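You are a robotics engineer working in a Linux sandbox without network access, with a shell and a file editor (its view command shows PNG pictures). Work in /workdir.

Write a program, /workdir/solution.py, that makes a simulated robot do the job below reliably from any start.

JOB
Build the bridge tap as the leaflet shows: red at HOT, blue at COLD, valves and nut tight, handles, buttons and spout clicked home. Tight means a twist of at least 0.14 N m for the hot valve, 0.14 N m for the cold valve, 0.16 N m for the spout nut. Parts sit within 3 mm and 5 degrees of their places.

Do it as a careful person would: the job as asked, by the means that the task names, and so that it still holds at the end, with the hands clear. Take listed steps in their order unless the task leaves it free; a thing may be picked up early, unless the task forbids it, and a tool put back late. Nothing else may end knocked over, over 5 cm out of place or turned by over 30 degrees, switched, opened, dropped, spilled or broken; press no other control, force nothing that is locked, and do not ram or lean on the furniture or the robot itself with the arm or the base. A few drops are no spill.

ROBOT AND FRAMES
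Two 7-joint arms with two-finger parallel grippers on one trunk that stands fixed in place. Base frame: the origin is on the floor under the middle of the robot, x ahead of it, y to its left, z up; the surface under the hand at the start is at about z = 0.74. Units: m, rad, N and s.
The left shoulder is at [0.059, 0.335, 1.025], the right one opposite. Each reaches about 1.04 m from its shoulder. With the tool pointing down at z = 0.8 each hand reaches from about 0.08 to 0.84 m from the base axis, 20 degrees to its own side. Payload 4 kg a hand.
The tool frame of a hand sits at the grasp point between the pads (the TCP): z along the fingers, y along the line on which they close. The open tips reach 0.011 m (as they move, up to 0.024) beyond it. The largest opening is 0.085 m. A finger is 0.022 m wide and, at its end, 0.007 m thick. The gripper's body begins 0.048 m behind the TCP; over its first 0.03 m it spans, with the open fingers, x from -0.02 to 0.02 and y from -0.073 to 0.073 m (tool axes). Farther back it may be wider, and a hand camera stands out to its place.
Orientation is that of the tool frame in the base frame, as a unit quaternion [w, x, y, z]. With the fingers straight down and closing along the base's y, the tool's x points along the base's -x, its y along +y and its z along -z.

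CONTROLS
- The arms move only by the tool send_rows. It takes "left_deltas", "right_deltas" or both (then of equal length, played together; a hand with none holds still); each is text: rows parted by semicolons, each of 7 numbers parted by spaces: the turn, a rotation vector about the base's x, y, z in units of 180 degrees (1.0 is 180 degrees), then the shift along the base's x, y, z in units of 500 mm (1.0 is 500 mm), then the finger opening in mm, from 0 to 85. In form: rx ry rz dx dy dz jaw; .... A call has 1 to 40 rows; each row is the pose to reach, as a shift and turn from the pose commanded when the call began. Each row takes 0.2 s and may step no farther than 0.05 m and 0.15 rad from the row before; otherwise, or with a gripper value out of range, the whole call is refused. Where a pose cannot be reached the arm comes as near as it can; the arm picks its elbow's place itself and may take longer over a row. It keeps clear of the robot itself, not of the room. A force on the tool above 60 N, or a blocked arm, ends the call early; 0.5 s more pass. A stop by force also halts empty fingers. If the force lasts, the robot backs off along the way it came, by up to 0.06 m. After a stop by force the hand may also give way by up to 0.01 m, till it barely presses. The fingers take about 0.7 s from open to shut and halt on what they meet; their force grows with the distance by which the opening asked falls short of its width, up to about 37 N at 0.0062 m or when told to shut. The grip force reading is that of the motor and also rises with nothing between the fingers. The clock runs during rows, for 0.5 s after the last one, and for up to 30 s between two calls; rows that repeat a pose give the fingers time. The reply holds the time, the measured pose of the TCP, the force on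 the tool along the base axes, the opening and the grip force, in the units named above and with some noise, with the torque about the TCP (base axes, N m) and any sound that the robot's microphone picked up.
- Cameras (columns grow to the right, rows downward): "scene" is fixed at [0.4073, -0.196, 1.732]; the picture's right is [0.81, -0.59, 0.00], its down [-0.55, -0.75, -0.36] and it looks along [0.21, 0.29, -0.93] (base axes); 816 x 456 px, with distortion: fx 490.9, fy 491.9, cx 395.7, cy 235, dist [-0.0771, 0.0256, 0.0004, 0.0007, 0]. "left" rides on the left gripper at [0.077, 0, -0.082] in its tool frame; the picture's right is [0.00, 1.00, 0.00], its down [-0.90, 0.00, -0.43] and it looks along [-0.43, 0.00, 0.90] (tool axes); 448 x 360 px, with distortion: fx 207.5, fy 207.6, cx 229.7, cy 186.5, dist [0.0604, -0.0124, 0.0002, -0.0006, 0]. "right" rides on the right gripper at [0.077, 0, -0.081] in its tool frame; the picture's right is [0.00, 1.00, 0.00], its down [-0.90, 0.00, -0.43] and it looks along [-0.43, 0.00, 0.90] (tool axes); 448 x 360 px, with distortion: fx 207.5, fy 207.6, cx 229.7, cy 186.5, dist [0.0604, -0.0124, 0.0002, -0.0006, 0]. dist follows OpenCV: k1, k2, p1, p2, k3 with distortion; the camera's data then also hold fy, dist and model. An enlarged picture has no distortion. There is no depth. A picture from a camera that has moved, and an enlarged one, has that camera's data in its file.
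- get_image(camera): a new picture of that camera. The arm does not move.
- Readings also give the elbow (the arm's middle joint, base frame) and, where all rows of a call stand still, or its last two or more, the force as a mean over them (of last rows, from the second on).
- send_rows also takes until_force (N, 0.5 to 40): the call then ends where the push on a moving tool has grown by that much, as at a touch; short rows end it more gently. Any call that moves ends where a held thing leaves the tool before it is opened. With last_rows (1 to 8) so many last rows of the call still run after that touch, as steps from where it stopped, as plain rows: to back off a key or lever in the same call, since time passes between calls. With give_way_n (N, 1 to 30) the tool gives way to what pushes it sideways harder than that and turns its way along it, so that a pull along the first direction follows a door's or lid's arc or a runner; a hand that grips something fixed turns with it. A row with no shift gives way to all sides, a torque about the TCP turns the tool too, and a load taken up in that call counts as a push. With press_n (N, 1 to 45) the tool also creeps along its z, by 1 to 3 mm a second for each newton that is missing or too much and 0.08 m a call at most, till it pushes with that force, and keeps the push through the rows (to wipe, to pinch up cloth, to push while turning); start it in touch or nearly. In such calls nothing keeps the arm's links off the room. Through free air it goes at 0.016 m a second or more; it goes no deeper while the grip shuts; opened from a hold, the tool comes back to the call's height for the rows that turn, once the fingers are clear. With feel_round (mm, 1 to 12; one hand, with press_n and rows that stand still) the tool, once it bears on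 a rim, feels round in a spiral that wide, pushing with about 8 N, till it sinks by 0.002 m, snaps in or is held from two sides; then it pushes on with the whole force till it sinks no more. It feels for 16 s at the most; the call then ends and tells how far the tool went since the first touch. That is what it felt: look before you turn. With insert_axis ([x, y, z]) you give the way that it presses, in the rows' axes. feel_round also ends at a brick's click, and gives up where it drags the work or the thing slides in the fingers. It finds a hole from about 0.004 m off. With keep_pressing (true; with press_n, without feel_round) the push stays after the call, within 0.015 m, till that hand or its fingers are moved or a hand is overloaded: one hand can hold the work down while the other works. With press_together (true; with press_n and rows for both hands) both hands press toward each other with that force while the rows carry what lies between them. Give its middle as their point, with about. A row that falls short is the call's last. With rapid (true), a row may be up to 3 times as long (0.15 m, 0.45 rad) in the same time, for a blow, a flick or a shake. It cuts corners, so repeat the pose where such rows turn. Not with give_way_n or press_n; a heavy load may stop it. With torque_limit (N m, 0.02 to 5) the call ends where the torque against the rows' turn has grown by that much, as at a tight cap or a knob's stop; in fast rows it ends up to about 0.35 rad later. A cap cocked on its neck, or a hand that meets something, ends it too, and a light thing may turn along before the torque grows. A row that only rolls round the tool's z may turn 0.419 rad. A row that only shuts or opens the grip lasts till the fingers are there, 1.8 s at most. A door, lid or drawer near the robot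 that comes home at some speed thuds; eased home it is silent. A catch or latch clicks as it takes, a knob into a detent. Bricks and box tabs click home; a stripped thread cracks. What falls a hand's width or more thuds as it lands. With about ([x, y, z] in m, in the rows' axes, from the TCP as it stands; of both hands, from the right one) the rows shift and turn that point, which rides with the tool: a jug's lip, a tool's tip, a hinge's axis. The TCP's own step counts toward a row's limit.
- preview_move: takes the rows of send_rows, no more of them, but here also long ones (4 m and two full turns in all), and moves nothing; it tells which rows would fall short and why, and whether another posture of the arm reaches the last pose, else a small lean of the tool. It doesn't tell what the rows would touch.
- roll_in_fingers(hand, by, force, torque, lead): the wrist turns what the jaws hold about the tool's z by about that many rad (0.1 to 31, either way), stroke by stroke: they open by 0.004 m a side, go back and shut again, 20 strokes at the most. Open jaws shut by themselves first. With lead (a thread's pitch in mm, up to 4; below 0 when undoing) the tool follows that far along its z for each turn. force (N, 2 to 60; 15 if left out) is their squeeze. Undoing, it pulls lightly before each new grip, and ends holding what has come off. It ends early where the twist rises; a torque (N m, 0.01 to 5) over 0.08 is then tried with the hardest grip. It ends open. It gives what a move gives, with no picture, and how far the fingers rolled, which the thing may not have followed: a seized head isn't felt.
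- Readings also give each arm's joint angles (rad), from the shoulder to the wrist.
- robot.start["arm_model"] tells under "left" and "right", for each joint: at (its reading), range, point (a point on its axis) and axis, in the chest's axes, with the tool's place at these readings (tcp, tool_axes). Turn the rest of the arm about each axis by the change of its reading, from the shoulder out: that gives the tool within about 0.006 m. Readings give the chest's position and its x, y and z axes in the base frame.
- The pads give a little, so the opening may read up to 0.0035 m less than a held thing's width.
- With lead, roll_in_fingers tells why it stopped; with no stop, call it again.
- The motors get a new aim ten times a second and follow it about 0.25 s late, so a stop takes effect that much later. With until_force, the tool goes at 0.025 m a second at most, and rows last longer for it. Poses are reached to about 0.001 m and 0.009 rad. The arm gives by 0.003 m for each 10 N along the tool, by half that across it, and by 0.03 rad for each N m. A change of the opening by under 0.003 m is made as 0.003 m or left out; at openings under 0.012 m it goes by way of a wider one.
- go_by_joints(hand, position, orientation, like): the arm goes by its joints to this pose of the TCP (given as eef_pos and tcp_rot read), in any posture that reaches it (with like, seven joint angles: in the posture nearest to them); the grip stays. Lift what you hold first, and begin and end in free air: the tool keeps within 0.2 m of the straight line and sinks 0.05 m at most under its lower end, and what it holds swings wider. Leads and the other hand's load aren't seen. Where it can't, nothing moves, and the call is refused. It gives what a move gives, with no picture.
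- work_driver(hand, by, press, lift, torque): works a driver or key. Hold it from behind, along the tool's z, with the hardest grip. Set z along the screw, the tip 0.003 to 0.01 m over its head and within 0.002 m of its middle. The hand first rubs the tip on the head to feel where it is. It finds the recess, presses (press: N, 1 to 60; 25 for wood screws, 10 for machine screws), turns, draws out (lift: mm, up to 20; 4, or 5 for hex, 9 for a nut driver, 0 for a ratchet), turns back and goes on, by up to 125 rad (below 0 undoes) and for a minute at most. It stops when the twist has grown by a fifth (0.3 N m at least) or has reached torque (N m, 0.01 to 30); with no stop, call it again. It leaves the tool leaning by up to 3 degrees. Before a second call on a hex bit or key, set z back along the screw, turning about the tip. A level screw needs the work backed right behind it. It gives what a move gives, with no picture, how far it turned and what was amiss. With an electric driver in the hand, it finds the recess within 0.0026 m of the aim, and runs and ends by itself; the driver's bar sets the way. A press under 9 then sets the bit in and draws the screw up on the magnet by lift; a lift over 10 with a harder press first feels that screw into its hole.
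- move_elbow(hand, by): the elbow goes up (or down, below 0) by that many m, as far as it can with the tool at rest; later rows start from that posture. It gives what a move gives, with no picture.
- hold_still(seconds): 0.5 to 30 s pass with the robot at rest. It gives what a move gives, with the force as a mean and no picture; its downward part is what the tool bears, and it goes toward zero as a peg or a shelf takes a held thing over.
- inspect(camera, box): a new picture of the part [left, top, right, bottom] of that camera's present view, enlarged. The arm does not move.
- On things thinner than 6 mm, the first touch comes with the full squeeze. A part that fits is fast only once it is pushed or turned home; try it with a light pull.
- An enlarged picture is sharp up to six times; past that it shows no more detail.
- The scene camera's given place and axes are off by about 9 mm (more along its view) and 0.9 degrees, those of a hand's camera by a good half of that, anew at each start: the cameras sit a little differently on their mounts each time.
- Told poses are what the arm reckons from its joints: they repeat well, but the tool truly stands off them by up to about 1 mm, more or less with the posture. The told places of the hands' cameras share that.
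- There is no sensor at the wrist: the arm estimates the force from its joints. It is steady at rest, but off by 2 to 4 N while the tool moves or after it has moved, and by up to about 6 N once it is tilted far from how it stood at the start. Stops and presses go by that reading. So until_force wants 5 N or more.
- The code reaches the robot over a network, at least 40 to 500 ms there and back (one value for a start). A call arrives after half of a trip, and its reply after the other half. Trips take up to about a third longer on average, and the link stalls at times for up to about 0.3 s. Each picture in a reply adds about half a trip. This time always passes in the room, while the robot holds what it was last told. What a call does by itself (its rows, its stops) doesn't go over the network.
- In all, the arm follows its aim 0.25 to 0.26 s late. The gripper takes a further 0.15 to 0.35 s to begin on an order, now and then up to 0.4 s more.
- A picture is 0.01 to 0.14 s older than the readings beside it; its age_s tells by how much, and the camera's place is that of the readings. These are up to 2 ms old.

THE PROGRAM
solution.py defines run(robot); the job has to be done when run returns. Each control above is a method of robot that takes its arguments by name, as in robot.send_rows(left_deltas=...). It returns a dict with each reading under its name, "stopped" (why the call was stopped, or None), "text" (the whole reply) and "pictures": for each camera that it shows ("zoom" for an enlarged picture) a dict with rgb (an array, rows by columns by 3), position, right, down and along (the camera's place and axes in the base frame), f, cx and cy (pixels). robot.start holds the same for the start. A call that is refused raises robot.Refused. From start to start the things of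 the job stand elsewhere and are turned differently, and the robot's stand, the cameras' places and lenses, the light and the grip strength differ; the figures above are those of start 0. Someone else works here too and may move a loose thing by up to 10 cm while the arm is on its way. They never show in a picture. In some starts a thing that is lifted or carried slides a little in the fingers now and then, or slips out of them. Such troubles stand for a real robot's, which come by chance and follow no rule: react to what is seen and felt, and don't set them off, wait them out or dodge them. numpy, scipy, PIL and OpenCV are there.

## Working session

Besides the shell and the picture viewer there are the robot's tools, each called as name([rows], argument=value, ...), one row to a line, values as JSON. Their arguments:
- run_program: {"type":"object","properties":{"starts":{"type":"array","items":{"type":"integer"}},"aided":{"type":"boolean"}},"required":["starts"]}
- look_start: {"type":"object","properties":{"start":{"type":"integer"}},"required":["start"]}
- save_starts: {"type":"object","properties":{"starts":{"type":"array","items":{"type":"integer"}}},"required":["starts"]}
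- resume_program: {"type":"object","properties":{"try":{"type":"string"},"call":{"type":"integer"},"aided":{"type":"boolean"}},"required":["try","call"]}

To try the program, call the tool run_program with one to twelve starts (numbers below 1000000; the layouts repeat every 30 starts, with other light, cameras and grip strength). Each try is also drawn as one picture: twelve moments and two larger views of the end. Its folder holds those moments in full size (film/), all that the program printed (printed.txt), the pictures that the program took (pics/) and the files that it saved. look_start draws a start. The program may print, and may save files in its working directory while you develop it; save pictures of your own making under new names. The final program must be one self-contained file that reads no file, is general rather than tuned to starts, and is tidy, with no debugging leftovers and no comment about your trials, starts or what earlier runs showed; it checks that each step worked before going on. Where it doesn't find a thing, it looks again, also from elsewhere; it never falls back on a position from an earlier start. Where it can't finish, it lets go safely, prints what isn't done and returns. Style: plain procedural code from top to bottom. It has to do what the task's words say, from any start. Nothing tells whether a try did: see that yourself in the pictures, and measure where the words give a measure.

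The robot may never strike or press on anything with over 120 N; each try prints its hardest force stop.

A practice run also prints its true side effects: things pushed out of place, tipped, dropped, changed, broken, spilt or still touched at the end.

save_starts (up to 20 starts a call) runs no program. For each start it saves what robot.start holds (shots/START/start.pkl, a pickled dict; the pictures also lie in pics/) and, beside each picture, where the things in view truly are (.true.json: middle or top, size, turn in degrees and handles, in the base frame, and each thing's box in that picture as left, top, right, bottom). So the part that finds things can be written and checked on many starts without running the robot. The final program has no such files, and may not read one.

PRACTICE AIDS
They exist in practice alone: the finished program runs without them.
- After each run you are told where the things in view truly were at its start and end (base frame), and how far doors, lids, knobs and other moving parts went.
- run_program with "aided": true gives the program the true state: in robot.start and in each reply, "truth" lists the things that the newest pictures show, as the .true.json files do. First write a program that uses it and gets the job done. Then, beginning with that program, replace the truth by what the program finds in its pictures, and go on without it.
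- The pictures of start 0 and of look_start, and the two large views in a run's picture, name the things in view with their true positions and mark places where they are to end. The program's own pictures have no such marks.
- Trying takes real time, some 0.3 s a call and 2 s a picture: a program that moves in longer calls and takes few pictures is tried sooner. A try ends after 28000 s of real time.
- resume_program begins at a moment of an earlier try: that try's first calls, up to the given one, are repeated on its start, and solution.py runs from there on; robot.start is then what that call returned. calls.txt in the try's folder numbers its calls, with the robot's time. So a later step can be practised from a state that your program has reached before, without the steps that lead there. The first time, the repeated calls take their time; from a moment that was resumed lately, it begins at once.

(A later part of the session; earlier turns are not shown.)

```bash
cd /workdir && cat dev/p0_head.py dev/p1_vision.py dev/p2_motion.py
```

```text
"""Build the bridge tap as its leaflet shows."""

import itertools

import cv2
import numpy as np
from scipy.optimize import least_squares
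from scipy.spatial.transform import Rotation

MM = 0.001
UP = np.array([0.0, 0.0, 1.0])
GRAIN = 0.25 * MM


# ---------------------------------------------------------------- poses

def first(items):
    return items[0]


def unit(v):
    return v / np.maximum(np.linalg.norm(v, axis=-1, keepdims=True), 1e-12)


def turn(vector):
    return Rotation.from_rotvec(vector).as_matrix()


def rotation_vector(matrix):
    return Rotation.from_matrix(matrix).as_rotvec()


def orthonormal(matrix):
    u, _, v = np.linalg.svd(matrix)
    return u @ v


def frame(position=(0, 0, 0), axes=np.eye(3)):
    pose = np.eye(4)
    pose[:3, :3], pose[:3, 3] = axes, position
    return pose


def place(pose, points):
    return np.asarray(points) @ pose[:3, :3].T + pose[:3, 3]


def local(pose, points):
    return (np.asarray(points) - pose[:3, 3]) @ pose[:3, :3]


def shifted(pose, shift):
    return frame(pose[:3, 3] + shift, pose[:3, :3])


def turned(pose, vector, about):
    rotation = turn(vector)
    return frame(about + rotation @ (pose[:3, 3] - about), rotation @ pose[:3, :3])


def swing(a, b):
    """The smallest turn that takes direction a to direction b."""
    cross = np.cross(a, b)
    return unit(cross) * np.arctan2(np.linalg.norm(cross), np.dot(a, b))


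def bearing(v):
    return float(np.arctan2(v[1], v[0]))


def wrap(angle, period=2 * np.pi):
    return (angle + period / 2) % period - period / 2


# ---------------------------------------------------------------- the parts' shapes

def lathe(section, at=(0, 0, 0), axis=UP, rims=True, walls=True):
    """A solid of revolution from its section [(radius, height), ...] in mm, listed anticlockwise."""
    section = np.array(section, float) * MM
    middle = (section[:, 1].min() + section[:, 1].max()) / 2
    mask = np.zeros(np.ceil(section.max(0) / GRAIN).astype(int)[::-1] + 4, np.uint8)
    cv2.fillPoly(mask, [(section / GRAIN + [0.01, 1.01]).astype(np.int32)], 1)
    mask = cv2.erode(mask, np.ones((3, 3), np.uint8)) > 0
    return {"frame": frame(np.array(at) * MM, turn(swing(UP, unit(np.array(axis, float))))), "mask": mask,
            "rims": [p for p in section if p[0] > 0 and rims], "section": section,
            "ball": (middle * UP, np.linalg.norm(section - [0, middle], axis=1).max()),
            "walls": [(p, q) for p, q in zip(section, section[1:]) if q[1] > p[1] and p[0] > 0 and walls]}


def rod(radius, start, end, **kind):
    length = np.linalg.norm(np.subtract(end, start))
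    return lathe([(0, 0), (radius, 0), (radius, length), (0, length)], start, np.subtract(end, start), **kind)


def moved(shape, pose):
    return [dict(solid, frame=pose @ solid["frame"]) for solid in shape]


def middle_of(shape):
    """The point of a shape that its best edges lie around: the top of its first solid."""
    return place(shape[0]["frame"], [0, 0, shape[0]["section"][:, 1].max()])


def fingertip(opening):
    """How far the fingertips reach beyond the TCP."""
    return float(np.interp(opening, [0, 0.012, 0.023, 0.042, 0.06, 0.085], [0.0233, 0.0242, 0.0241, 0.0224, 0.019, 0.011]))


def finger_boxes(opening):
    """Both fingers as boxes in the tool's axes: their pads and the pads' backs first, then their links."""
    inner, tip = opening / 2, fingertip(opening)
    boxes = np.array([[[-0.0115, inner, tip - 0.04], [0.0115, inner + 0.008, tip]],
                      [[-0.009, inner + 0.007, tip - 0.04], [0.009, inner + 0.016, tip - 0.008]],
                      [[-0.02, inner + 0.002, tip - 0.075], [0.02, inner + 0.03, tip - 0.037]],
                      [[-0.012, inner + 0.002, tip - 0.075], [0.012, min(inner + 0.039, 0.073), tip - 0.056]]])
    return np.array([np.sort(box * [1, side, 1], axis=0) for box in boxes for side in (1, -1)])


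def box_points(boxes, spacing):
    """Points that fill some boxes."""
    return np.vstack([np.mgrid[[slice(a, b, int(2 + (b - a) / spacing) * 1j) for a, b in box.T]].reshape(3, -1).T
                      for box in boxes])


def circle(radius, height, count):
    angles = np.linspace(0, 2 * np.pi, count, endpoint=False)
    return np.c_[radius * np.cos(angles), radius * np.sin(angles), np.full(count, height)]


def skin(shape, spacing=6 * MM):
    """Points spread over a shape's surface."""
    return np.vstack([place(solid["frame"], circle(r, h, int(1 + 2 * np.pi * r / spacing)))
                      for solid in shape for p, q in zip(solid["section"], np.roll(solid["section"], -1, 0))
                      for r, h in np.linspace(p, q, int(1 + np.linalg.norm(q - p) / spacing), endpoint=False)])


ARCH = [(55 - 55 * np.cos(a), 0, 89.3 + 55 * np.sin(a)) for a in np.linspace(0, np.pi, 11)]
TUBE = np.array([(0, 0, z) for z in range(0, 85, 15)] + ARCH + [(110, 0, 71.5)]) * MM
SPOKE = [(0, 0), (3.4, 0), (5.4, 4), (3.5, 18.5), (0, 18.5)]
# The first two solids of each shape are round about its upright axis, and show even when it is in its holder.
SHAPES = {
    "valve": [lathe([(0, 34.8), (10.4, 34.8), (10.4, 38), (0, 38)]),
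              lathe([(0, 38), (4, 38), (4, 59), (3, 60), (0, 60)]),
              lathe([(0, 0), (7.8, 0), (9.7, 2.1), (9.9, 5.4), (10, 19.4), (0, 19.4)]),
              rod(13, (0, 0, 19.4), (0, 0, 34.8), rims=False, walls=False)],
    "shroud": [lathe([(16, 0), (20.5, 0), (20.5, 18.8), (15, 24), (4.5, 24), (4.5, 18), (14.4, 18.9), (14.4, 1.4)])],
    "ring": [lathe([(16.4, 0), (21, 0), (21, 8), (16.4, 8), (15.3, 6.9), (15.3, 1.1)])],
    "nut": [lathe([(16.3, 0), (20.5, 0), (20.5, 16), (10.95, 16), (9.45, 14.5), (9.45, 12.2), (16.3, 12.2)])],
    "handle": [lathe([(5.35, 18.2), (12, 18.2), (12, 26), (6.35, 26), (5.35, 25)]),
               lathe([(4.3, 0), (12, 0), (12, 18.2), (4.3, 18.2)])]
              + [lathe(SPOKE, (29 * x, 29 * y, 11.7), (-x, -y, 0)) for x, y in ((1, 0), (0, 1), (-1, 0), (0, -1))],
    "button": [lathe([(0, 0), (4.8, 0), (4.8, 6), (11, 6), (11, 14), (9, 16), (0, 16)])],
    "spout": [lathe([(0, 30), (12.5, 30), (12.5, 33.9), (8.8, 35.8), (0, 35.8)]),
              rod(8.8, (0, 0, 35.8), ARCH[0], rims=False),
              lathe([(0, 0), (7, 0), (8.9, 1.5), (8.9, 30), (0, 30)]),
              rod(10.6, (110, 0, 71.5), ARCH[-1])]
             + [rod(8.8, a, b, rims=False) for a, b in zip(ARCH, ARCH[1:])],
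    "column": [lathe([(9.6, 37), (21, 37), (21, 62), (11.7, 62), (9.6, 60.8)])],
    "boss": [lathe([(8.7, 66), (15, 66), (15, 83), (10.4, 83), (8.7, 82)]),
             rod(21, (0, 0, 60), (0, 0, 66))],
}
SKINS = {kind: skin(shape) for kind, shape in SHAPES.items()}
CENTRES = {kind: (points.min(0) + points.max(0)) / 2 for kind, points in SKINS.items()}
SIZES = {kind: np.linalg.norm(points - CENTRES[kind], axis=1).max() for kind, points in SKINS.items()}

# ---------------------------------------------------------------- seeing

LEVEL = [0.01, 0.01, 1e-5, 1e-5, 1e-5, 0.1]
FREE = [0.005, 0.005, 0.005, 0.05, 0.05, 0.1]
LOOSE = [0.01, 0.01, 0.01, 0.2, 0.2, 0.2]
GOOD_FIT = 0.5
SURE_FIT = 0.72
HOP = np.array([0.002, 0.002, 0.002, 0.035, 0.035, 0.035])


def camera_pose(picture):
    return frame(picture["position"], orthonormal(np.array([picture[k] for k in ("right", "down", "along")], float).T))


def make_view(picture, told, mount, screens):
    """An enlarged picture with its camera's told pose, the mount's error, and the poses and boxes that hide things."""
    rgb = cv2.GaussianBlur(picture["rgb"].astype(np.float32), (0, 0), 0.8)
    view = {"told": told, "f": picture["f"], "middle": np.array([picture["cx"], picture["cy"]]),
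            "rgb": rgb, "image": np.sqrt(rgb + 8), "screens": screens}
    remount(view, mount)
    return view


def shrunk(view, scale):
    """A coarser copy of a view."""
    image = cv2.resize(view["image"], None, fx=scale, fy=scale, interpolation=cv2.INTER_AREA)
    return {"camera": view["camera"], "f": view["f"] * scale, "middle": (view["middle"] + 0.5) * scale - 0.5,
            "image": image, "screens": view["screens"]}


def remount(view, mount):
    view["camera"] = view["told"] @ frame(mount[:3], turn(mount[3:]))


def project(view, points):
    q = local(view["camera"], points)
    return q[..., :2] / np.maximum(q[..., 2:], 1e-3) * view["f"] + view["middle"]


def on_plane(view, pixel, z):
    ray = view["camera"][:3, :3] @ np.append((np.asarray(pixel) - view["middle"]) / view["f"], 1)
    return view["camera"][:3, 3] + ray * (z - view["camera"][2, 3]) / min(ray[2], -0.05)


def in_picture(view, uv, margin=3):
    rows, columns = view["image"].shape[:2]
    return np.all((uv > margin) & (uv < [columns - 1 - margin, rows - 1 - margin]), axis=-1)


def sample(image, uv):
    uv = uv.astype(np.float32)
    return cv2.remap(image, uv[..., 0], uv[..., 1], cv2.INTER_LINEAR, borderMode=cv2.BORDER_REPLICATE)


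def redness(view, points):
    """The usual colour at some points: above zero where they are red, below it where they are blue."""
    rgb = sample(view["rgb"], project(view, points)[None])[0]
    return float(np.median((rgb[:, 0] - rgb[:, 2]) / (rgb.sum(1) + 1)))


def edge_maps(view):
    """For each of twelve directions, how well an edge runs across it near each pixel."""
    if "edges" not in view:
        gx = cv2.Sobel(view["image"], cv2.CV_32F, 1, 0, scale=1 / 8)
        gy = cv2.Sobel(view["image"], cv2.CV_32F, 0, 1, scale=1 / 8)
        a, b, power = (gx * gx - gy * gy).sum(-1), 2 * (gx * gy).sum(-1), (gx * gx + gy * gy).sum(-1)
        strength = power / (power + 0.02)
        maps = []
        for angle in np.arange(12) * np.pi / 12:
            match = np.clip((a * np.cos(2 * angle) + b * np.sin(2 * angle)) / (power + 1e-6), 0, 1)
            maps.append(cv2.GaussianBlur((strength * match ** 3).astype(np.float32), (0, 0), 0.8))
        view["edges"] = np.array(maps) - 0.5 * np.mean(maps, axis=0)
    return view["edges"]


def solid_lines(solid, eye, spacing):
    """Points and tangents along the rims and limbs of one solid, seen from eye in its own axes."""
    points, tangents = [], []
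    for r, h in solid["rims"]:
        rim = circle(r, h, max(12, int(2 * np.pi * r / spacing)))
        along = rim[:, [1, 0, 2]] * [-1 / r, 1 / r, 0]
        seen_length = np.cumsum(np.sqrt(1 - (along * unit(eye - rim)).sum(1) ** 2))
        kept = np.diff(np.round(seen_length), prepend=0) > 0
        points.append(rim[kept])
        tangents.append(along[kept])
    for (r0, h0), (r1, h1) in solid["walls"]:
        cosine = (r0 + (r1 - r0) * (eye[2] - h0) / (h1 - h0)) / max(np.hypot(eye[0], eye[1]), 1e-6)
        if abs(cosine) < 1:
            for a in np.arctan2(eye[1], eye[0]) + np.array([1, -1]) * np.arccos(cosine):
                ends = np.array([[r * np.cos(a), r * np.sin(a), h] for r, h in ((r0, h0), (r1, h1))])
                n = round(np.linalg.norm(np.cross(ends[1] - ends[0], unit(eye - ends[0]))) / spacing)
                points.append(ends[0] + ((np.arange(n) + 0.5) / max(n, 1))[:, None] * (ends[1] - ends[0]))
                tangents.append(np.tile(unit(ends[1] - ends[0]), (n, 1)))
    return points, tangents


def within(solid, points):
    """Which of some points, in the solid's own axes, lie inside it."""
    r = (np.hypot(points[..., 0], points[..., 1]) / GRAIN).astype(int)
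    h = np.floor(points[..., 2] / GRAIN).astype(int) + 1
    rows, columns = solid["mask"].shape
    return solid["mask"][np.clip(h, 0, rows - 1), np.minimum(r, columns - 1)]


def behind_solid(solid, pose, eye, points):
    """Which of some points a solid at a pose hides from an eye."""
    eye, points = local(pose, eye), local(pose, points)
    (centre, radius), rays = solid["ball"], unit(eye - points)
    nearest = ((centre - points) * rays).sum(1)
    half = np.sqrt(np.maximum(radius ** 2 + nearest ** 2 - ((centre - points) ** 2).sum(1), 0))
    hidden = (half > 0) & (nearest + half > MM)
    if hidden.any():
        enter, leave = np.maximum(nearest - half, 0.9 * MM)[hidden, None], (nearest + half)[hidden, None]
        steps = enter * (leave / enter) ** np.linspace(0, 1, 24)
        hidden[hidden] = within(solid, points[hidden, None] + steps[..., None] * rays[hidden, None]).any(1)
    return hidden


def behind_boxes(boxes, pose, eye, points):
    """Which of some points the boxes at a pose hide from an eye."""
    eye, points = local(pose, eye), local(pose, points)
    crossings = (boxes[:, :, None] - eye) / (points - eye + 1e-9)
    enter, leave = crossings.min(1).max(-1), crossings.max(1).min(-1)
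    return ((enter < leave) & (enter < 1) & (leave > 0)).any(0)


def outline(view, shape, pose, others=(), pixels=4):
    """The visible edge points of a shape and their tangents, in the shape's own axes."""
    eye = local(pose, view["camera"][:3, 3])
    spacing = pixels * np.linalg.norm(eye) / view["f"]
    points, tangents = [], []
    for solid in shape:
        for p, t in zip(*solid_lines(solid, local(solid["frame"], eye), spacing)):
            points.append(place(solid["frame"], p))
            tangents.append(t @ solid["frame"][:3, :3].T)
    points, tangents = np.vstack(points), np.vstack(tangents)
    world = place(pose, points)
    hidden = np.zeros(len(world), bool)
    for screen, boxes in view["screens"]:
        hidden |= behind_boxes(boxes, screen, view["camera"][:3, 3], world)
    for other, other_pose in [(shape, pose), *others]:
        for solid in other:
            hidden |= behind_solid(solid, other_pose @ solid["frame"], view["camera"][:3, 3], world)
    return points[~hidden], tangents[~hidden]


def image_normals(view, pose, points, tangents):
    uv = project(view, place(pose, points))
    along = unit(project(view, place(pose, points + 1e-4 * tangents)) - uv)
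    return uv, along, along[:, ::-1] * [1, -1]


def shift_scores(view, shape, pose, others, reach):
    """How well an outline lies on the edges of a view, for every shift of up to reach pixels."""
    uv, _, across = image_normals(view, pose, *outline(view, shape, pose, others))
    channels = np.round(np.arctan2(across[:, 1], across[:, 0]) * 12 / np.pi).astype(int) % 12
    maps, size = edge_maps(view), 2 * reach + 1
    total = np.zeros((size, size), np.float32)
    rows, columns = maps[0].shape
    for k, (u, v) in zip(channels, np.round(uv).astype(int) - reach):
        u0, v0, u1, v1 = max(u, 0), max(v, 0), min(u + size, columns), min(v + size, rows)
        if u1 > u0 and v1 > v0:
            total[v0 - v:v1 - v, u0 - u:u1 - u] += maps[k][v0:v1, u0:u1]
    return total / max(len(uv), 40)


def search(view, shape, pose, reach, others=(), level=True):
    """The best score and pose among the shifts of a pose by up to reach pixels."""
    score = shift_scores(view, shape, pose, others, reach)
    v, u = np.unravel_index(score.argmax(), score.shape)
    middle = place(pose, middle_of(shape))
    pixel = project(view, middle) + [u - reach, v - reach]
    if level:
        spot = on_plane(view, pixel, middle[2])
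    else:
        depth = local(view["camera"], middle)[2]
< truncated lines 342-356 >
...+ reach * view["f"] / max(depth, 0.05)), 200) for view, depth in zip(views, depths)]
    found = [[search(view, shape, pose, n, **options) for view, n in zip(views, pixels)] for pose in poses]
    return max(((sum(map(first, each)), each[-1][1]) for each in found), key=first)


def scan(view, shape, rests, cell=90):
    """For each cell of a view, the best score and pose of a shape that lies there in one of the rest poses."""
    rows, columns = view["image"].shape[:2]
    found = []
    for pixel in np.mgrid[cell // 2:columns:cell, cell // 2:rows:cell].reshape(2, -1).T:
        middles = [place(rest, middle_of(shape)) for rest in rests]
        poses = [shifted(rest, on_plane(view, pixel, middle[2]) - middle) for rest, middle in zip(rests, middles)]
        found.append(max((search(view, shape, pose, cell // 2) for pose in poses), key=first))
    return sorted(found, key=first, reverse=True)


def nearest_edges(view, uv, along, across, reach):
    """For each pixel, the offset along its normal to the likeliest edge, and whether there is one."""
    s = np.arange(-reach - 1, reach + 1.01, 0.5)
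    line = uv[:, None] + s[:, None] * across[:, None]
    profile = sum(sample(view["image"], line + k * along[:, None]) for k in (-1.5, 0, 1.5)) / 3
    slope = np.linalg.norm(profile[:, 2:] - profile[:, :-2], axis=-1)
    before, at, after, s = slope[:, :-2], slope[:, 1:-1], slope[:, 2:], s[2:-2]
    merit = (at >= after) * (at > before) * np.minimum(at, 0.6) * np.exp(-0.5 * (s / (0.6 * reach)) ** 2)
    pick = np.arange(len(uv)), merit.argmax(1)
    a, b, c = before[pick], at[pick], after[pick]
    return s[pick[1]] + 0.25 * (a - c) / np.minimum(a - 2 * b + c, -1e-6), (merit[pick] > 0) & (b > 0.12)


def edge_equations(view, shape, pose, others, reach):
    """How the edges near an outline ask its pose to change; also the share of it that lies on them, and where."""
    points, tangents = outline(view, shape, pose, others)
    uv, along, across = image_normals(view, pose, points, tangents)
    seen = in_picture(view, uv)
    if seen.sum() < 40:
        return np.zeros((6, 6)), np.zeros(6), 0.0, None
    points, uv, along, across = points[seen], uv[seen], along[seen], across[seen]
    offset, found = nearest_edges(view, uv, along, across, reach)
    world = place(pose, points)
    slope = np.stack([((project(view, world + 1e-5 * d) - uv) * across).sum(1) / 1e-5 for d in np.eye(3)], 1)
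    jacobian = np.c_[slope, np.cross(world - place(pose, middle_of(shape)), slope)]
    weighted = jacobian.T * found / (1 + (offset / (0.3 * reach)) ** 2) * 40 / len(uv)
    good = found & (np.abs(offset) < 0.9)
    match = view, points[good], (uv + offset[:, None] * across)[good], across[good]
    return weighted @ jacobian, weighted @ offset, float(good.mean()), match


def fit(views, shape, pose, spread, others=(), prior=None):
    """Refine a pose on the edges in some views; spread says how far it may shift and turn from the prior.

    Gives the share of the outline that lies on edges, the pose, and the edges matched in each view.
    """
    prior = pose if prior is None else prior
    centre, stiffness = middle_of(shape), np.diag(np.power(spread, -2.0))
    for reach in (6, 4, 3, 2, 2):
        left, right, shares, matches = zip(*(edge_equations(view, shape, pose, others, reach) for view in views))
        middle = place(pose, centre)
        drift = np.r_[place(prior, centre) - middle, rotation_vector(prior[:3, :3] @ pose[:3, :3].T)]
        step = np.linalg.solve(stiffness + sum(left), stiffness @ drift + sum(right))
        pose = shifted(turned(pose, step[3:], middle), step[:3])
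    return float(np.mean(shares)), pose, list(matches)


def fit_hard(views, shape, pose, spread, others=(), prior=None):
    """Fit; where that is poor, also by way of coarser copies of the views, and from poses round the best so far."""
    prior = pose if prior is None else prior
    best = fit(views, shape, pose, spread, others, prior)[:2]
    if best[0] < SURE_FIT:
        for scale in (0.25, 0.5):
            pose = fit([shrunk(view, scale) for view in views], shape, pose, spread, others, prior)[1]
        best = max(best, fit(views, shape, pose, spread, others, prior)[:2], key=first)
    for hop in np.vstack([np.diag(HOP), -np.diag(HOP)] * 2):
        if 0.25 < best[0] < SURE_FIT:
            pose = shifted(turned(best[1], hop[3:], place(best[1], middle_of(shape))), hop[:3])
            best = max(best, fit(views, shape, pose, spread, others, prior)[:2], key=first)
    return best


def measure(views, shape, poses, reach, others=(), effort=fit_hard):
    """The quality and pose of a thing that lies about as in one of the poses, as high and as tilted unless plainly not."""
    pose = best_of(views, shape, poses, reach, others=others)[1]
    level = fit(views, shape, pose, LEVEL, others)[:2]
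    free = (effort if level[0] < SURE_FIT else fit)(views, shape, pose, FREE, others)[:2]
    return free if free[0] > level[0] + 0.12 else level


def spun(pose, angles):
    """A pose, turned about its own axis by each of the angles."""
    return [pose @ frame(axes=turn(angle * UP)) for angle in angles]


# ---------------------------------------------------------------- moving and looking

HANDS = ("left", "right")
UPPER_ARM, FOREARM, WRIST = 0.42, 0.314, 0.3095
FULL_STRETCH = 0.722
GIVE = 0.7 * MM
EASY_POSTURE = [-0.3, 0.5, -0.6, 1.4, 0.3, 1.4, -0.3]
STILL = np.zeros(3)
STATE = {}


def act(control, **arguments):
    reply = getattr(STATE["robot"], control)(**arguments)
    STATE["readings"].update(reply)
    STATE["clicked"] |= any(sound in str(reply.get("heard")) for sound in ("snap", "click"))
    return reply


def reading(hand, name):
    return np.array(STATE["readings"][f"{hand}_{name}"])


def tool_pose(hand):
    return frame(reading(hand, "eef_pos"), Rotation.from_quat(np.roll(reading(hand, "tcp_rot"), -1)).as_matrix())


def describe_hand(start, hand):
    """What the program keeps about an arm: its shoulder, its camera, and the pose and opening last asked of it."""
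    model, picture = start["arm_model"][hand], start["pictures"][hand]
    chest = frame(start["chest position"], np.array(start["chest axes"]).T)
    tool = frame(start[hand + "_eef_pos"], orthonormal(chest[:3, :3] @ np.array(model["tool_axes"]).T))
    return {"shoulder": place(chest, model["point"][1]), "told mount": np.linalg.inv(tool) @ camera_pose(picture),
            "mount": np.zeros(6), "lens": picture, "aim": tool, "opening": 0.085}


def pointing(azimuth, lean=0.0):
    """Tool axes: fingers down, camera toward the azimuth, tips leaning that way about the closing line."""
    return turn([0, 0, azimuth]) @ turn([0, -lean, 0]) @ np.diag([1.0, -1.0, -1.0])


def heading(pose):
    return bearing(pose[:3, 1]) + np.pi / 2


def outward(hand, point):
    return bearing(point - STATE[hand]["shoulder"])


def twist(hand, pose):
    """How far the wrist is turned from the middle of its range."""
    return wrap(heading(pose) - outward(hand, pose[:3, 3]))


def backed(pose, distance):
    return shifted(pose, -distance * pose[:3, 2])


def stretch(hand, pose):
    return np.linalg.norm(place(pose, [0, 0, -WRIST]) - STATE[hand]["shoulder"])


def wrist_bend(hand, pose):
    """The angle between the tool and the forearm, with the elbow up."""
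    arm, span = place(pose, [0, 0, -WRIST]) - STATE[hand]["shoulder"], stretch(hand, pose)
    droop = np.arccos(np.clip((span ** 2 + FOREARM ** 2 - UPPER_ARM ** 2) / (2 * span * FOREARM), -1, 1))
    return np.arccos(np.clip(turn(droop * unit(np.cross(UP, arm))) @ unit(arm) @ pose[:3, 2], -1, 1))


def within_reach(hand, pose):
    """The pose, drawn toward the shoulder as far as the arm's length asks."""
    arm = place(pose, [0, 0, -WRIST]) - STATE[hand]["shoulder"]
    span = np.sqrt(max(FULL_STRETCH ** 2 - arm[2] ** 2, 0.01))
    return shifted(pose, -unit(arm * [1, 1, 0]) * max(0, np.hypot(*arm[:2]) - span))


def nearest_hand(point):
    return min(HANDS, key=lambda hand: np.linalg.norm(point - STATE[hand]["shoulder"]) - 0.02 * (hand == STATE["busy"]))


def other_hand(hand):
    return HANDS[hand == "left"]


def inward(hand):
    """The sense of a turn from straight ahead toward the other hand's side."""
    return -np.sign(STATE[hand]["shoulder"][1])


def send(hand, rows, **options):
    """Send rows of (turn, shift, opening), each counted from the hand's aim, and keep track of that aim."""
    arm = STATE[hand]
    text = "; ".join(" ".join(f"{v:.6f}" for v in (*np.divide(spin, np.pi), *np.divide(shift, 0.5), opening / MM))
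                     for spin, shift, opening in rows)
    reply = act("send_rows", **{hand + "_deltas": text}, **options)
    spin, shift, arm["opening"] = rows[-1]
    if "press_n" in options:
        arm["aim"] = shifted(tool_pose(hand), -GIVE * max(reading(hand, "force")[2], 0) * UP)
    elif reply["stopped"]:
        arm["aim"] = tool_pose(hand)
    else:
        arm["aim"] = frame(arm["aim"][:3, 3] + shift, turn(spin) @ arm["aim"][:3, :3])
    return reply


def nudge(hand, shift=STILL, rows=1, opening=None, **options):
    opening = STATE[hand]["opening"] if opening is None else opening
    rows = max(rows, int(np.linalg.norm(shift) / 0.04) + 1)
    return send(hand, [(STILL, shift * k / rows, opening) for k in range(1, rows + 1)], **options)


def route(hand, start, waypoints, step):
    """Poses a row apart through the waypoints, within the arm's reach and turning the way that spares the wrist."""
    poses = []
    for end in waypoints:
        spin = twist(hand, end) - twist(hand, start) + wrap(outward(hand, end[:3, 3]) - outward(hand, start[:3, 3]))
        tip = rotation_vector(turn(-spin * UP) @ end[:3, :3] @ start[:3, :3].T)
        shift = end[:3, 3] - start[:3, 3]
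        least = int(np.ceil(max(np.linalg.norm(shift) / step, np.linalg.norm(spin * UP + tip) / 0.14) - 1e-6))
        for count in range(least, 3 * least + 1):
            leg = [frame(start[:3, 3] + t * shift, turn(t * spin * UP) @ turn(t * tip) @ start[:3, :3])
                   for t in np.linspace(0, 1, count + 1)]
            leg[1:-1] = [within_reach(hand, pose) for pose in leg[1:-1]]
            if all(np.linalg.norm(a[:3, 3] - b[:3, 3]) < 0.049 for a, b in zip(leg, leg[1:])):
                break
        poses, start = poses + leg[1:], end
    return poses + [start]


def go(hand, *waypoints, opening=None, step=0.04):
    """Move through the waypoints in free air; tells whether the arm got there without being stopped."""
    arm = STATE[hand]
    opening = arm["opening"] if opening is None else opening
    poses = route(hand, arm["aim"], waypoints, step)
    for begin in range(0, len(poses), 21):
        aim = arm["aim"]
        rows = [(rotation_vector(p[:3, :3] @ aim[:3, :3].T), p[:3, 3] - aim[:3, 3], opening) for p in poses[begin:begin + 21]]
        if send(hand, rows)["stopped"]:
            return False
    # Each landing scatters a little about the aim, so only a large miss is taken at its word.
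    shift, spin = miss(hand, arm["aim"])
    trust = 1 if np.linalg.norm(shift) > 1.8 * MM or np.linalg.norm(spin) > 0.015 else 0.35
    arm["aim"] = frame(arm["aim"][:3, 3] + trust * shift, turn(trust * spin) @ arm["aim"][:3, :3])
    return True


def miss(hand, pose):
    """The shift and turn by which the tool stands off a pose."""
    now = tool_pose(hand)
    return now[:3, 3] - pose[:3, 3], rotation_vector(now[:3, :3] @ pose[:3, :3].T)


def go_exactly(hand, *waypoints, within=MM, **options):
    """Move slowly through the waypoints, and once or twice more to the last where the tool lands off it."""
    for _ in range(3):
        if not go(hand, *waypoints, step=0.02, **options):
            return False
        waypoints = waypoints[-1:]
        error = np.linalg.norm(miss(hand, waypoints[0])[0])
        blocked = error > 3 * MM and np.linalg.norm(reading(hand, "force")) > 8
        if error < within or blocked:
            break
    return error < 3 * MM


def press(hand, force, rows=5):
    """Push straight down with a force until the hand sinks no more or something clicks in."""
    for _ in range(5):
        before = reading(hand, "eef_pos")[2]
        reply = nudge(hand, rows=rows, press_n=force, insert_axis=[0, 0, -1])
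        resting = before - reading(hand, "eef_pos")[2] < 0.4 * MM or reading(hand, "force")[2] > 0.8 * force
        if resting or reply["stopped"] or STATE["clicked"]:
            return
        rows = 5


def unload(hand):
    """Take back the push that a press has left in the arm."""
    depth = miss(hand, STATE[hand]["aim"])[0][2]
    if depth > MM:
        nudge(hand, depth * UP, rows=2)


def look(hand, point, radius):
    """An enlarged view of what lies within a radius of a point."""
    lens, told_mount = STATE[hand]["lens"], STATE[hand]["told mount"]
    q = local(tool_pose(hand) @ told_mount, point)
    ray, size = q[:2] / q[2], np.array(lens["rgb"].shape[1::-1])
    middle = [lens["cx"], lens["cy"]] + lens["f"] * ray * (1 + lens["dist"][0] * min(ray @ ray, 2))
    half = size * np.clip(lens["f"] * radius / q[2] / size[1], 1 / 12, 1 / 2)
    middle = np.clip(middle, half, size - half)
    box = [int(round(v)) for v in (*(middle - half), *(middle + half))]
    picture = act("inspect", camera=hand, box=box)["pictures"]["zoom"]
    tool = frame(reading(hand, "eef_pos"), camera_pose(picture)[:3, :3] @ told_mount[:3, :3].T)
    screens = [(tool, finger_boxes(reading(hand, "grip_width")))] + STATE["wood"]
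    return make_view(picture, tool @ told_mount, STATE[hand]["mount"], screens)


def viewpoint(hand, point, distance, aside=0.0, lean=0.0, above=0.2):
    """A tool pose from which the camera sees a point at a distance, a little above its picture's middle."""
    axes, mount = pointing(outward(hand, point) + aside, lean), STATE[hand]["told mount"]
    return within_reach(hand, frame(point - axes @ place(mount, distance * unit(np.array([0, -above, 1]))), axes))


def rest_pose(hand):
    return frame(STATE[hand]["shoulder"] * [1, 1.25, 1] + [0.42, 0, -0.02], pointing(0, 0.3))


def unwind(hand):
    """Bring an arm to its rest by its joints, in the posture that leaves them the most room."""
    pose = rest_pose(hand)
    quaternion = np.roll(Rotation.from_matrix(pose[:3, :3]).as_quat(), 1)
    try:
        act("go_by_joints", hand=hand, position=pose[:3, 3].tolist(), orientation=quaternion.tolist(), like=EASY_POSTURE)
        STATE[hand]["aim"] = tool_pose(hand)
    except STATE["robot"].Refused:
        go(hand, pose)


def park(hand):
    if np.linalg.norm(miss(hand, rest_pose(hand))[0]) > 0.03:
        travel(hand, rest_pose(hand), opening=0.085, step=0.048)


def use(hand):
    """Make room for one hand, and put its wrist the right way round; gives that hand."""
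    STATE["busy"] = hand
    park(other_hand(hand))
    roll, bend = reading(hand, "joint angles")[4:6]
    if abs(roll) > 1.4 or bend < 0.1:
        park(hand)
        unwind(hand)
    return hand
```

```bash
cd /workdir && sed -n 172,196p dev/p1_vision.py; cat dev/p3_tap.py dev/p4_plan.py
```

```text
    pixel = project(view, middle) + [u - reach, v - reach]
    if level:
        spot = on_plane(view, pixel, middle[2])
    else:
        depth = local(view["camera"], middle)[2]
        spot = place(view["camera"], np.append((pixel - view["middle"]) / view["f"], 1) * depth)
    return float(score[v, u]), shifted(pose, spot - middle)


def search_together(views, shape, pose, shifts, pixels):
    """The best score and pose among a table of shifts, which move the outline in each view by its table of pixels."""
    reach = int(np.abs(pixels).max()) + 2
    score = sum(sample(shift_scores(view, shape, pose, (), reach), uv + reach) for view, uv in zip(views, pixels))
    return float(score.max()), shifted(pose, shifts.reshape(-1, 3)[score.argmax()])


def best_of(views, shape, poses, reach, **options):
    """The score and pose of the best of several poses in some views, shifted by up to reach metres to suit the last."""
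    depths = [local(view["camera"], place(poses[0], middle_of(shape)))[2] for view in views]
    pixels = [min(int(2 + reach * view["f"] / max(depth, 0.05)), 200) for view, depth in zip(views, depths)]
    found = [[search(view, shape, pose, n, **options) for view, n in zip(views, pixels)] for pose in poses]
    return max(((sum(map(first, each)), each[-1][1]) for each in found), key=first)


def scan(view, shape, rests, cell=90):


# ---------------------------------------------------------------- the tap's body and the cameras' mounts

# The tap's axes: the origin lies under the boss, y runs along the bridge, and x points away from the labels.
SPAN = 75 * MM
BOSS_TOP = (0, 0, 83 * MM)
TABLE = 0.74
BODY = SHAPES["boss"] + moved(SHAPES["column"], frame((0, SPAN, 0))) + moved(SHAPES["column"], frame((0, -SPAN, 0)))
BODY_SKIN = np.vstack([skin(BODY + [rod(10.5, (0, -54, 48), (0, 54, 48)), rod(21, (0, 0, 36), (0, 0, 60)),
                                    rod(25, (0, 75, 12), (0, 75, 16)), rod(25, (0, -75, 12), (0, -75, 16))]),
                       np.mgrid[-65:66:10, -120:121:10, 12:13].reshape(3, -1).T * MM])
LABEL = np.mgrid[-57:-38:3, -18:19:3, 12:13].reshape(3, -1).T * MM


def adjust(matches, mount, tap, height_spread):
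    """The camera mount and body pose that best explain the edges matched in several views."""
    def body(x):
        return frame(tap[:3, 3] + x[6:9], turn(x[9] * UP) @ tap[:3, :3])

    def misfit(x):
        errors = [x[:3] / 0.007, x[3:6] / 0.008, [x[8] / height_spread]]
        for view, points, uv, across in matches:
            remount(view, x[:6])
            errors.append(((project(view, place(body(x), points)) - uv) * across).sum(1) * 3 / np.sqrt(len(uv)))
        return np.concatenate(errors)

    x = least_squares(misfit, np.r_[mount, np.zeros(4)], x_scale=MM).x
    return x[:6], body(x)


def measure_body(hand):
    """Look at the bare body from around; gives the matched edges, the camera's mount and the body's pose."""
    tap, mount, views = STATE["tap"], STATE[hand]["mount"], []
    top = place(tap, BOSS_TOP)
    sense = np.sign(twist(hand, tool_pose(hand))) or 1
    for aside, lean, distance, above in ((1.5, 0, 0.21, 0.3), (0.7, 0.2, 0.28, 0.1), (-0.1, 0.6, 0.21, 0.1),
                                         (-1.5, 0, 0.21, 0.3), (-0.4, 0.05, 0.2, 0.2)):
        go(hand, viewpoint(hand, top, distance, sense * aside, lean, above))
        views.append(look(hand, top, 0.09))
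    for reach, heights in ((0.035, np.arange(-0.024, 0.025, 0.004)), (0.004, [0]), (0.002, [0])):
        matches = []
        for view in views:
            remount(view, mount)
            pose = best_of([view], BODY, [shifted(tap, height * UP) for height in heights], reach)[1]
            quality, _, match = fit([view], BODY, pose, FREE)
            matches += match if quality > 0.4 else []
        if len(matches) < 4:
            return None
        mount, tap = adjust(matches, mount, tap, 0.05)
    return matches, mount, tap


def calibrate():
    """Find how both hand cameras really sit, with the body as the gauge."""
    results = {}
    for hand in sorted(HANDS, key=lambda hand: hand != STATE["busy"]):
        use(hand)
        results[hand] = measure_body(hand)
        if not results[hand]:
            return False
        _, STATE[hand]["mount"], STATE["tap"] = results[hand]
    height = np.mean([tap[2, 3] for _, _, tap in results.values()])
    for hand, (matches, mount, tap) in results.items():
        STATE[hand]["mount"], STATE["tap"] = adjust(matches, mount, shifted(tap, (height - tap[2, 3]) * UP), 1e-5)
    return True


def read_labels(view, pose):
    """Turn the tap's axes to its labels and note which column is HOT; tells whether the labels show."""
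    colours = {(angle, y): redness(view, place(spun(pose, [angle])[0], LABEL + [0, y, 0]))
               for angle in (0, np.pi) for y in (SPAN, -SPAN)}
    angle, y = max(colours, key=colours.get)
    STATE["tap"] = spun(pose, [angle])[0]
    STATE["sites"] = {"red": (0, y, 0), "blue": (0, -y, 0), None: (0, 0, 0)}
    return colours[angle, y] - colours[angle, -y] > 0.18


# ---------------------------------------------------------------- the parts, and room for the hands

def in_metres(**sizes):
    return {name: np.multiply(size, MM) for name, size in sizes.items()}


# jaws: the least and the most opening when it is held, and the opening to take it with. Above a part's own foot:
# floor, the lowest that the fingers may go; sunk, the top of its holder. Its foot above the body's: stored; entry,
# where it first meets the tap; led, below which it has found its way in; rest, where it comes to lie; seat, where
# it is home. slack: how far it can slide down and still be held.
KINDS = {
    "valve": in_metres(jaws=(20, 29, 41), floor=24, sunk=20, stored=2, entry=62, led=52, rest=49, seat=42, slack=0),
    "shroud": in_metres(jaws=(37, 43, 55), floor=5, sunk=0, stored=0, entry=102, led=65, rest=62, seat=62, slack=0),
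    "ring": in_metres(jaws=(38, 44, 56), floor=1.8, sunk=0, stored=0, entry=83, led=69, rest=66, seat=66, slack=0),
    "nut": in_metres(jaws=(37, 43, 55), floor=4, sunk=0, stored=0, entry=83, led=81.3, rest=79.5, seat=74, slack=0),
    "handle": in_metres(jaws=(20, 26, 38), floor=17.5, sunk=0, stored=0, entry=102, led=92.5, rest=89.5, seat=88, slack=0),
    "button": in_metres(jaws=(18, 24, 36), floor=7.8, sunk=6, stored=16, entry=114, led=110.7, rest=109.5, seat=108, slack=0),
    "spout": in_metres(jaws=(14, 21, 33), floor=38, sunk=30, stored=0, entry=90, led=70, rest=62, seat=60, slack=40),
}
# How far the wood of a holder reaches round a hole, along the tap's x and y.
WOOD = in_metres(valve=(33, 20), button=(26, 20), spout=(25, 25))
# An axis of each part, and its tilts in degrees at which the part lies still and can be taken properly.
HANDY = {"valve": (2, [90]), "shroud": (2, [0, 90]), "ring": (2, [0, 180]), "nut": (2, [0, 90]), "handle": (2, [0]),
         "button": (2, [46, 90]), "spout": (1, [0, 180])}
LEAFLET = [("valve", "red"), ("valve", "blue"), ("shroud", "blue"), ("shroud", "red"), ("ring", None), ("nut", None),
           ("handle", "blue"), ("handle", "red"), ("button", "blue"), ("button", "red"), ("spout", None)]
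COLOURED = ("valve", "handle", "button")
SYMMETRY = {"handle": np.pi / 2, "spout": 2 * np.pi}
# The gripper's body, its neck, its camera and the wrist, in the tool's axes.
HAND_BOXES = np.array([[[-0.02, -0.073, -0.078], [0.02, 0.073, -0.048]],
                       [[-0.042, -0.045, -0.16], [0.042, 0.045, -0.078]],
                       [[0.04, -0.03, -0.125], [0.105, 0.03, -0.066]],
                       [[-0.055, -0.055, -0.36], [0.055, 0.055, -0.16]]])
LEANS = np.r_[0:0.3:0.06, 0.3:1.6:0.1]
HEADROOM = 0.035
# Low down, the hands keep within the table's sides and short of the leaflet.
SIDE, SIDE_TOP, BACK = 0.405, 0.93, 0.88
LATTICE = np.mgrid[0:1:3j, 0:1:3j, 0:1:4j].reshape(3, -1).T
AZIMUTHS = np.arange(24) * np.pi / 12


def on_tap(part, height):
    """The pose of a part at its site; the spout reaches out over the labels."""
    foot = STATE["sites"][part["side"]] + KINDS[part["kind"]][height] * UP
    return STATE["tap"] @ frame(foot, turn(np.pi * (part["kind"] == "spout") * UP))


def built_at(side):
    """The shape and pose of what stands at one of the tap's three sites so far, the topmost part first."""
    site, shape = STATE["tap"] @ frame(STATE["sites"][side]), SHAPES["column" if side else "boss"]
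    for part in STATE["parts"]:
        if part["fitted"] and part["side"] == side:
            shape = moved(SHAPES[part["kind"]], np.linalg.inv(site) @ on_tap(part, "seat")) + shape
    return shape, site


def built_tap():
    """The shape of the tap as it is so far, in its own axes, the middle site first."""
    sites = [built_at(side) for side in (None, "red", "blue")]
    return [solid for shape, site in sites for solid in moved(shape, np.linalg.inv(STATE["tap"]) @ site)]


def skew(part):
    """The turn that a cross or a spout on the tap still needs."""
    if part["kind"] not in SYMMETRY:
        return 0.0
    return wrap(bearing(on_tap(part, "seat")[:3, 0]) - bearing(part["pose"][:3, 0]), SYMMETRY[part["kind"]])


def holder(kind, pose):
    """What hides the foot of a part that stands in a holder."""
    sunk, stored = KINDS[kind]["sunk"], KINDS[kind]["stored"]
    inside = sunk and pose[2, 2] > 0.99 and abs(pose[2, 3] - STATE["tap"][2, 3] - stored) < 0.005
    return [([rod(24, (0, 0, -stored / MM), (0, 0, sunk / MM))], pose)] if inside else []


def wood_round(kind, pose):
    """The pose and box of a part's holder."""
    (x, y), top = WOOD[kind], KINDS[kind]["stored"] + KINDS[kind]["sunk"] - 0.5 * MM
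    return frame(np.append(pose[:2, 3], STATE["tap"][2, 3]), STATE["tap"][:3, :3]), np.array([[[-x, -y, 0], [x, y, top]]])


def obstacles(but=None):
    """Points on all that stands on the board; a lost part is taken to be where it was last."""
    clouds = [place(STATE["tap"], BODY_SKIN)] + [place(pose, box_points(boxes, 6 * MM)) for pose, boxes in STATE["wood"]]
    for part in STATE["parts"]:
        pose = on_tap(part, "seat") if part["fitted"] else part["last"] if part["pose"] is None else part["pose"]
        if pose is not None and part is not but:
            clouds.append(place(pose, SKINS[part["kind"]]))
    return np.vstack(clouds)


def hand_boxes(opening):
    return np.vstack([finger_boxes(opening), HAND_BOXES])


def lowest(pose, boxes):
    return (place(pose, boxes.mean(1))[:, 2] - (boxes[:, 1] - boxes[:, 0]) / 2 @ np.abs(pose[2, :3])).min()


def footing(pose, boxes):
    """The highest ground that a hand's boxes clear; all but the pads and their backs need some room."""
    return min(lowest(pose, boxes), lowest(pose, boxes[4:]) - 0.007)


def gap(pose, boxes, points):
    """The smallest distance between the points and boxes that ride with the tool."""
    q = local(pose, points)
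    q = q[np.all((q > boxes.min((0, 1)) - 0.02) & (q < boxes.max((0, 1)) + 0.02), axis=1), None]
    return np.linalg.norm(np.maximum(np.maximum(boxes[:, 0] - q, q - boxes[:, 1]), 0), axis=-1).min(initial=0.02)


def fenced_in(pose, boxes):
    """Whether boxes that ride with the tool keep off the board, and off what stands beside and behind the work."""
    points = place(pose, (boxes[:, :1] + LATTICE * (boxes[:, 1:] - boxes[:, :1])).reshape(-1, 3))
    x, y, z = points.T
    over_board = np.all((points[:, :2] > STATE["board"][0]) & (points[:, :2] < STATE["board"][1]), axis=1)
    return not np.any(over_board & (z < STATE["tap"][2, 3]) | (np.abs(y) > SIDE) & (z < SIDE_TOP) | (x > BACK + (z - TABLE) / 2))


def roomy(pose, boxes, points):
    """Whether boxes that ride with the tool are in free air."""
    return lowest(pose, boxes) > STATE["tap"][2, 3] + HEADROOM and fenced_in(pose, boxes) and gap(pose, boxes, points) > 0.013


def travel(hand, pose, opening=None, step=0.04, load=None):
    """Go up, across above whatever stands on the way, and down to a pose."""
    start, points = STATE[hand]["aim"], obstacles(load)
    boxes = np.vstack([hand_boxes(width) for width in {float(reading(hand, "grip_width")), opening or 0.0}])
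    if load:
        own = SKINS[load["kind"]]
        cloud = place(load["held"], np.vstack([own, own - KINDS[load["kind"]]["slack"] * UP]))
        boxes = np.vstack([boxes, [[cloud.min(0), cloud.max(0)]]])
    for height in min(start[2, 3], pose[2, 3]) + np.arange(0, 0.25, 0.012):
        ends = [within_reach(hand, shifted(p, (height - p[2, 3]) * UP)) if p[2, 3] < height else p for p in (start, pose)]
        if all(roomy(p, boxes, points) for p in ends[:1] + route(hand, ends[0], ends[1:], 0.02)):
            break
    return go(hand, *ends, pose, opening=opening, step=step)


def viewing_pose(hand, point, distance, aside=0.0, **how):
    """A tool pose for seeing a point from a distance, or from farther where the hand needs room."""
    points = obstacles()
    for extra in np.arange(0, 0.25, 0.02):
        pose = viewpoint(hand, point, distance + extra, aside * inward(hand), **how)
        if roomy(pose, hand_boxes(0.085), points):
            break
    return pose


def views_from(hand, point, distance, radius, *ways):
    """Views of a point, each from as far round toward the hand's own side and as far aslant as a way says."""
    views = []
    for aside, lean in ways:
        travel(hand, viewing_pose(hand, point, distance, aside, lean=lean), opening=0.085)
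        views.append(look(hand, point, radius))
    return views


def grip_frame(kind, azimuth, lean=0.0, slide=0.0, roll=0.0):
    """The tool's pose for holding a part, in the part's axes.

    The fingers' lowest edge is at the part's floor, but for a slide along their tips. A roll of half a turn puts
    the camera on the other side.
    """
    axes = pointing(azimuth, lean)
    ahead = np.interp(lean, [0, 0.6, np.pi / 2], [-0.011, -0.002, 0.005])
    edge = turn(azimuth * UP) @ [ahead, 0, KINDS[kind]["floor"]]
    position = edge + (0.011 - slide) * axes[:, 0] - fingertip(KINDS[kind]["jaws"][:2].mean()) * axes[:, 2]
    return frame(position, axes @ turn(roll * UP))


def standoff(kind, grip):
    """How far the tool has to back away from a grip for the fingers to be well clear of the part."""
    q = local(grip, SKINS[kind])
    return 0.042 - q[(np.abs(q[:, 0]) < 0.02) & (np.abs(q[:, 1]) < 0.04), 2].min()


def strain(hand, pose):
    """How awkward a pose is for an arm, with room to lift from it; infinite where it is out of reach."""
    turned_by, span = abs(twist(hand, pose)), stretch(hand, shifted(pose, 0.03 * UP))
    if not 0.33 < span < FULL_STRETCH or turned_by > 2.7 or wrist_bend(hand, pose) > 1.9:
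        return np.inf
    return 0.1 * turned_by + (2 - 2 * abs(pose[2, 2])) * turned_by ** 2 * 0.2 + 2 * max(span - 0.68, 0) + max(turned_by - 2.1, 0)


def crowding(jaws, pose, points, ground):
    """How close the open hand comes to anything at a pose; infinite where it would touch."""
    boxes = hand_boxes(jaws[2])
    if footing(pose, boxes) < ground + MM or not (fenced_in(pose, boxes) and fenced_in(backed(pose, 0.06), boxes)):
        return np.inf
    points = points[points[:, 2] > lowest(pose, boxes)]
    room = min(gap(pose, finger_boxes(jaws[2]), points), gap(pose, HAND_BOXES, points) / 4,
               gap(backed(pose, 0.045), HAND_BOXES, points) / 3)
    return np.inf if room < 1.5 * MM else 200 * max(0.005 - room, 0)


def best_delivery(hand, part, grip, points):
    """The least cost, and the turn of the part about its axis, with which the hand can set it in."""
    kind, rest, options = part["kind"], on_tap(part, "rest"), []
    rise = (KINDS[kind]["entry"] - KINDS[kind]["rest"] + KINDS[kind]["slack"] - 0.018) * UP
    for spin, pose in zip(AZIMUTHS, spun(rest, AZIMUTHS) @ grip):
        # A spout may be set in askew and turned afterwards. The wrist had better leave room for the other hand.
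        askew = abs(wrap(spin, SYMMETRY[kind])) if kind in SYMMETRY else 0
        extra = 0 if askew < 0.01 else 2 + askew if kind == "spout" else np.inf
        crossing = 6 * max(-inward(hand) * pose[1, 2] - 0.1, 0)
        options.append((strain(hand, shifted(pose, rise)) + extra + crossing, spin, pose))
    best = np.inf, min(options, key=first)[1]
    for cost, spin, pose in sorted(options, key=first):
        if cost < best[0]:
            cost += crowding(KINDS[kind]["jaws"], pose, points, STATE["tap"][2, 3])
        best = min(best, (cost, spin), key=first)
    return best


def delivery_cost(hand, part, grip, points):
    return best_delivery(hand, part, grip, points)[0]


def squaring_poses(part, grip):
    """The tool's poses for turning a part on the tap in line with the body."""
    foot, angle, steps = part["pose"][:3, 3], bearing(part["pose"][:3, 0]), int(2 + abs(skew(part)) / 0.2)
    return [frame(foot, turn((angle + skew(part) * k / steps) * UP)) @ grip for k in range(1, steps + 1)]


def squaring_cost(hand, part, grip, points):
    return max(strain(hand, pose) + crowding(KINDS[part["kind"]]["jaws"], pose, points, STATE["tap"][2, 3])
               for pose in squaring_poses(part, grip))


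def proper_grips(part):
    """The cost, grip and jaws of each way to take a part so that its foot stays free."""
    for azimuth, lean, slide, roll in itertools.product(AZIMUTHS, LEANS, (0, 0.004, 0.008), (0, np.pi)):
        grip = grip_frame(part["kind"], azimuth, lean, slide, roll)
        grasp = part["pose"] @ grip
        if abs(grasp[2, 1]) < 0.4 and (lean > 0.3 or slide == roll == 0):
            slant = max(lean, np.arccos(np.clip(-grasp[2, 2], -1, 1)))
            yield 3 * slant + 5 * abs(grasp[2, 1]) + 100 * slide + 0.2 * roll, grip, KINDS[part["kind"]]["jaws"]


def awry(kind, ups):
    """How far a part is from lying handily, when one of these directions in its own axes points up."""
    axis, tilts = HANDY[kind]
    return np.abs(np.arccos(np.clip(ups[..., axis, None], -1, 1)) - np.radians(tilts)).min(-1)


def pinch_lines(kind, pose):
    """The cost, middle, azimuth, closing line and width of each level pinch.

    A pinch goes across one of a part's solids, from end to end or, at a cost, slantwise over the whole part.
    """
    own, centre = place(pose, SKINS[kind]), place(pose, CENTRES[kind])
    for azimuth in AZIMUTHS:
        line = turn(azimuth * UP)[:, 1]
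        for solid in SHAPES[kind]:
            at = pose @ solid["frame"]
            if abs(line @ at[:3, 2]) < 0.135:
                across = unit(line - at[:3, 2] * (line @ at[:3, 2]))
                yield 0, place(at, solid["ball"][0]), azimuth, across, 2 * solid["section"][:, 0].max()
        spread = ((own - centre) @ line)[np.abs((own - centre) @ np.cross(line, UP)) < 0.012]
        if kind != "spout":
            cost = 0 if abs(line @ pose[:3, 2]) > 0.985 else 4
            yield cost, centre + line * (spread.min() + spread.max()) / 2, azimuth, line, np.ptp(spread)


def any_grips(part):
    """The cost, grip and jaws of each pinch by which a part can be moved; cheap where it can then be laid handily."""
    kind, pose = part["kind"], part["pose"]
    own, ups = place(pose, SKINS[kind]), np.array([pointing(0, lean)[2] for lean in np.arange(-0.8, 1.05, 0.05)])
    for (cost, middle, azimuth, line, width), lean in itertools.product(pinch_lines(kind, pose), np.arange(-0.75, 1.25, 0.15)):
        axes = turn(swing(turn(azimuth * UP)[:, 1], line)) @ pointing(azimuth, lean)
        cost += 6 * awry(kind, ups @ axes.T @ pose[:3, :3]).min() + 0.5 * abs(lean) + 20 * np.linalg.norm(middle - own.mean(0))
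        for depth, aside in itertools.product((0.009, 0.005, 0.002), (0, -0.004, 0.004, -0.008, 0.008)):
            grasp = frame(middle + aside * axes[:, 0] + (depth - fingertip(width)) * axes[:, 2], axes)
            if gap(grasp, finger_boxes(width + 0.003), own) > 0:
                for play in (0.012, 0.006):
                    jaws = 0.5 * width, width + 0.004, width + play
                    yield cost + 100 * (0.021 - depth + abs(aside) - play), np.linalg.inv(pose) @ grasp, jaws


def plan_grasp(part, grips, onward=None):
    """The hand, grip and jaws that best take a part, or None; onward gives the cost of what is to follow."""
    pose, others, options = part["pose"], obstacles(part), []
    own = place(pose, SKINS[part["kind"]])
    points, ground = np.vstack([others, own]), min(own[:, 2].min(), STATE["tap"][2, 3])
    for cost, grip, jaws in grips(part):
        for missed in part["missed"]:
            apart = np.abs((pose @ grip - missed) * [1, 1, 1, 10]).max()
            cost += 1.5 * (apart < 0.3) + 1.5 * (apart < 0.06)
        options += [(cost + strain(hand, pose @ grip), hand, grip, jaws) for hand in HANDS]
    best = np.inf, None
    for cost, hand, grip, jaws in sorted(options, key=first):
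        if cost < best[0]:
            cost += crowding(jaws, pose @ grip, points, ground)
        if cost < best[0] and onward:
            cost += onward(hand, part, grip, others)
        best = min(best, (cost, (hand, grip, jaws)), key=first)
    return best[1]


def free_spots(points):
    """The roomiest spots of the board, among those half way between the places where things stood."""
    spots = [(a + b) / 2 for a, b in itertools.combinations(STATE["homes"], 2)]
    return sorted(spots, key=lambda spot: -np.linalg.norm(points[:, :2] - spot[:2], axis=1).min())[:12]


def plan_release(hand, part):
    """The tool's pose for laying the held part handily on a free spot."""
    points, ground = obstacles(part), STATE["tap"][2, 3]
    boxes, cloud = hand_boxes(part["jaws"][2]), place(part["held"], SKINS[part["kind"]])
    options = []
    for azimuth, lean in itertools.product(AZIMUTHS, np.arange(-0.9, 1.5, 0.05)):
        pose = frame(axes=pointing(azimuth, lean))
        bottom = place(pose, cloud)[:, 2].min()
        clear = min(bottom, footing(pose, boxes))
        pose = shifted(pose, (ground + 0.002 - clear) * UP - place(pose, cloud.mean(0)) * [1, 1, 0])
        axes = (pose @ part["held"])[:3, :3]
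        # With its top toward the robot, a lying part is the easiest to take again.
        options.append((6 * awry(part["kind"], axes[2]) + 100 * (bottom - clear) + 0.6 * (1 + axes[0, 2]), pose))
    best, spots = (np.inf, None), free_spots(points)
    for (cost, pose), (rank, spot) in itertools.product(sorted(options, key=first), enumerate(spots)):
        pose = shifted(pose, spot * [1, 1, 0])
        if cost < best[0]:
            cost += 0.03 * rank + strain(hand, pose)
        if cost < best[0] and gap(pose, np.array([[cloud.min(0), cloud.max(0)]]), points) > 0.005:
            best = min(best, (cost + crowding(part["jaws"], pose, points, ground), pose), key=first)
    return best[1]
```

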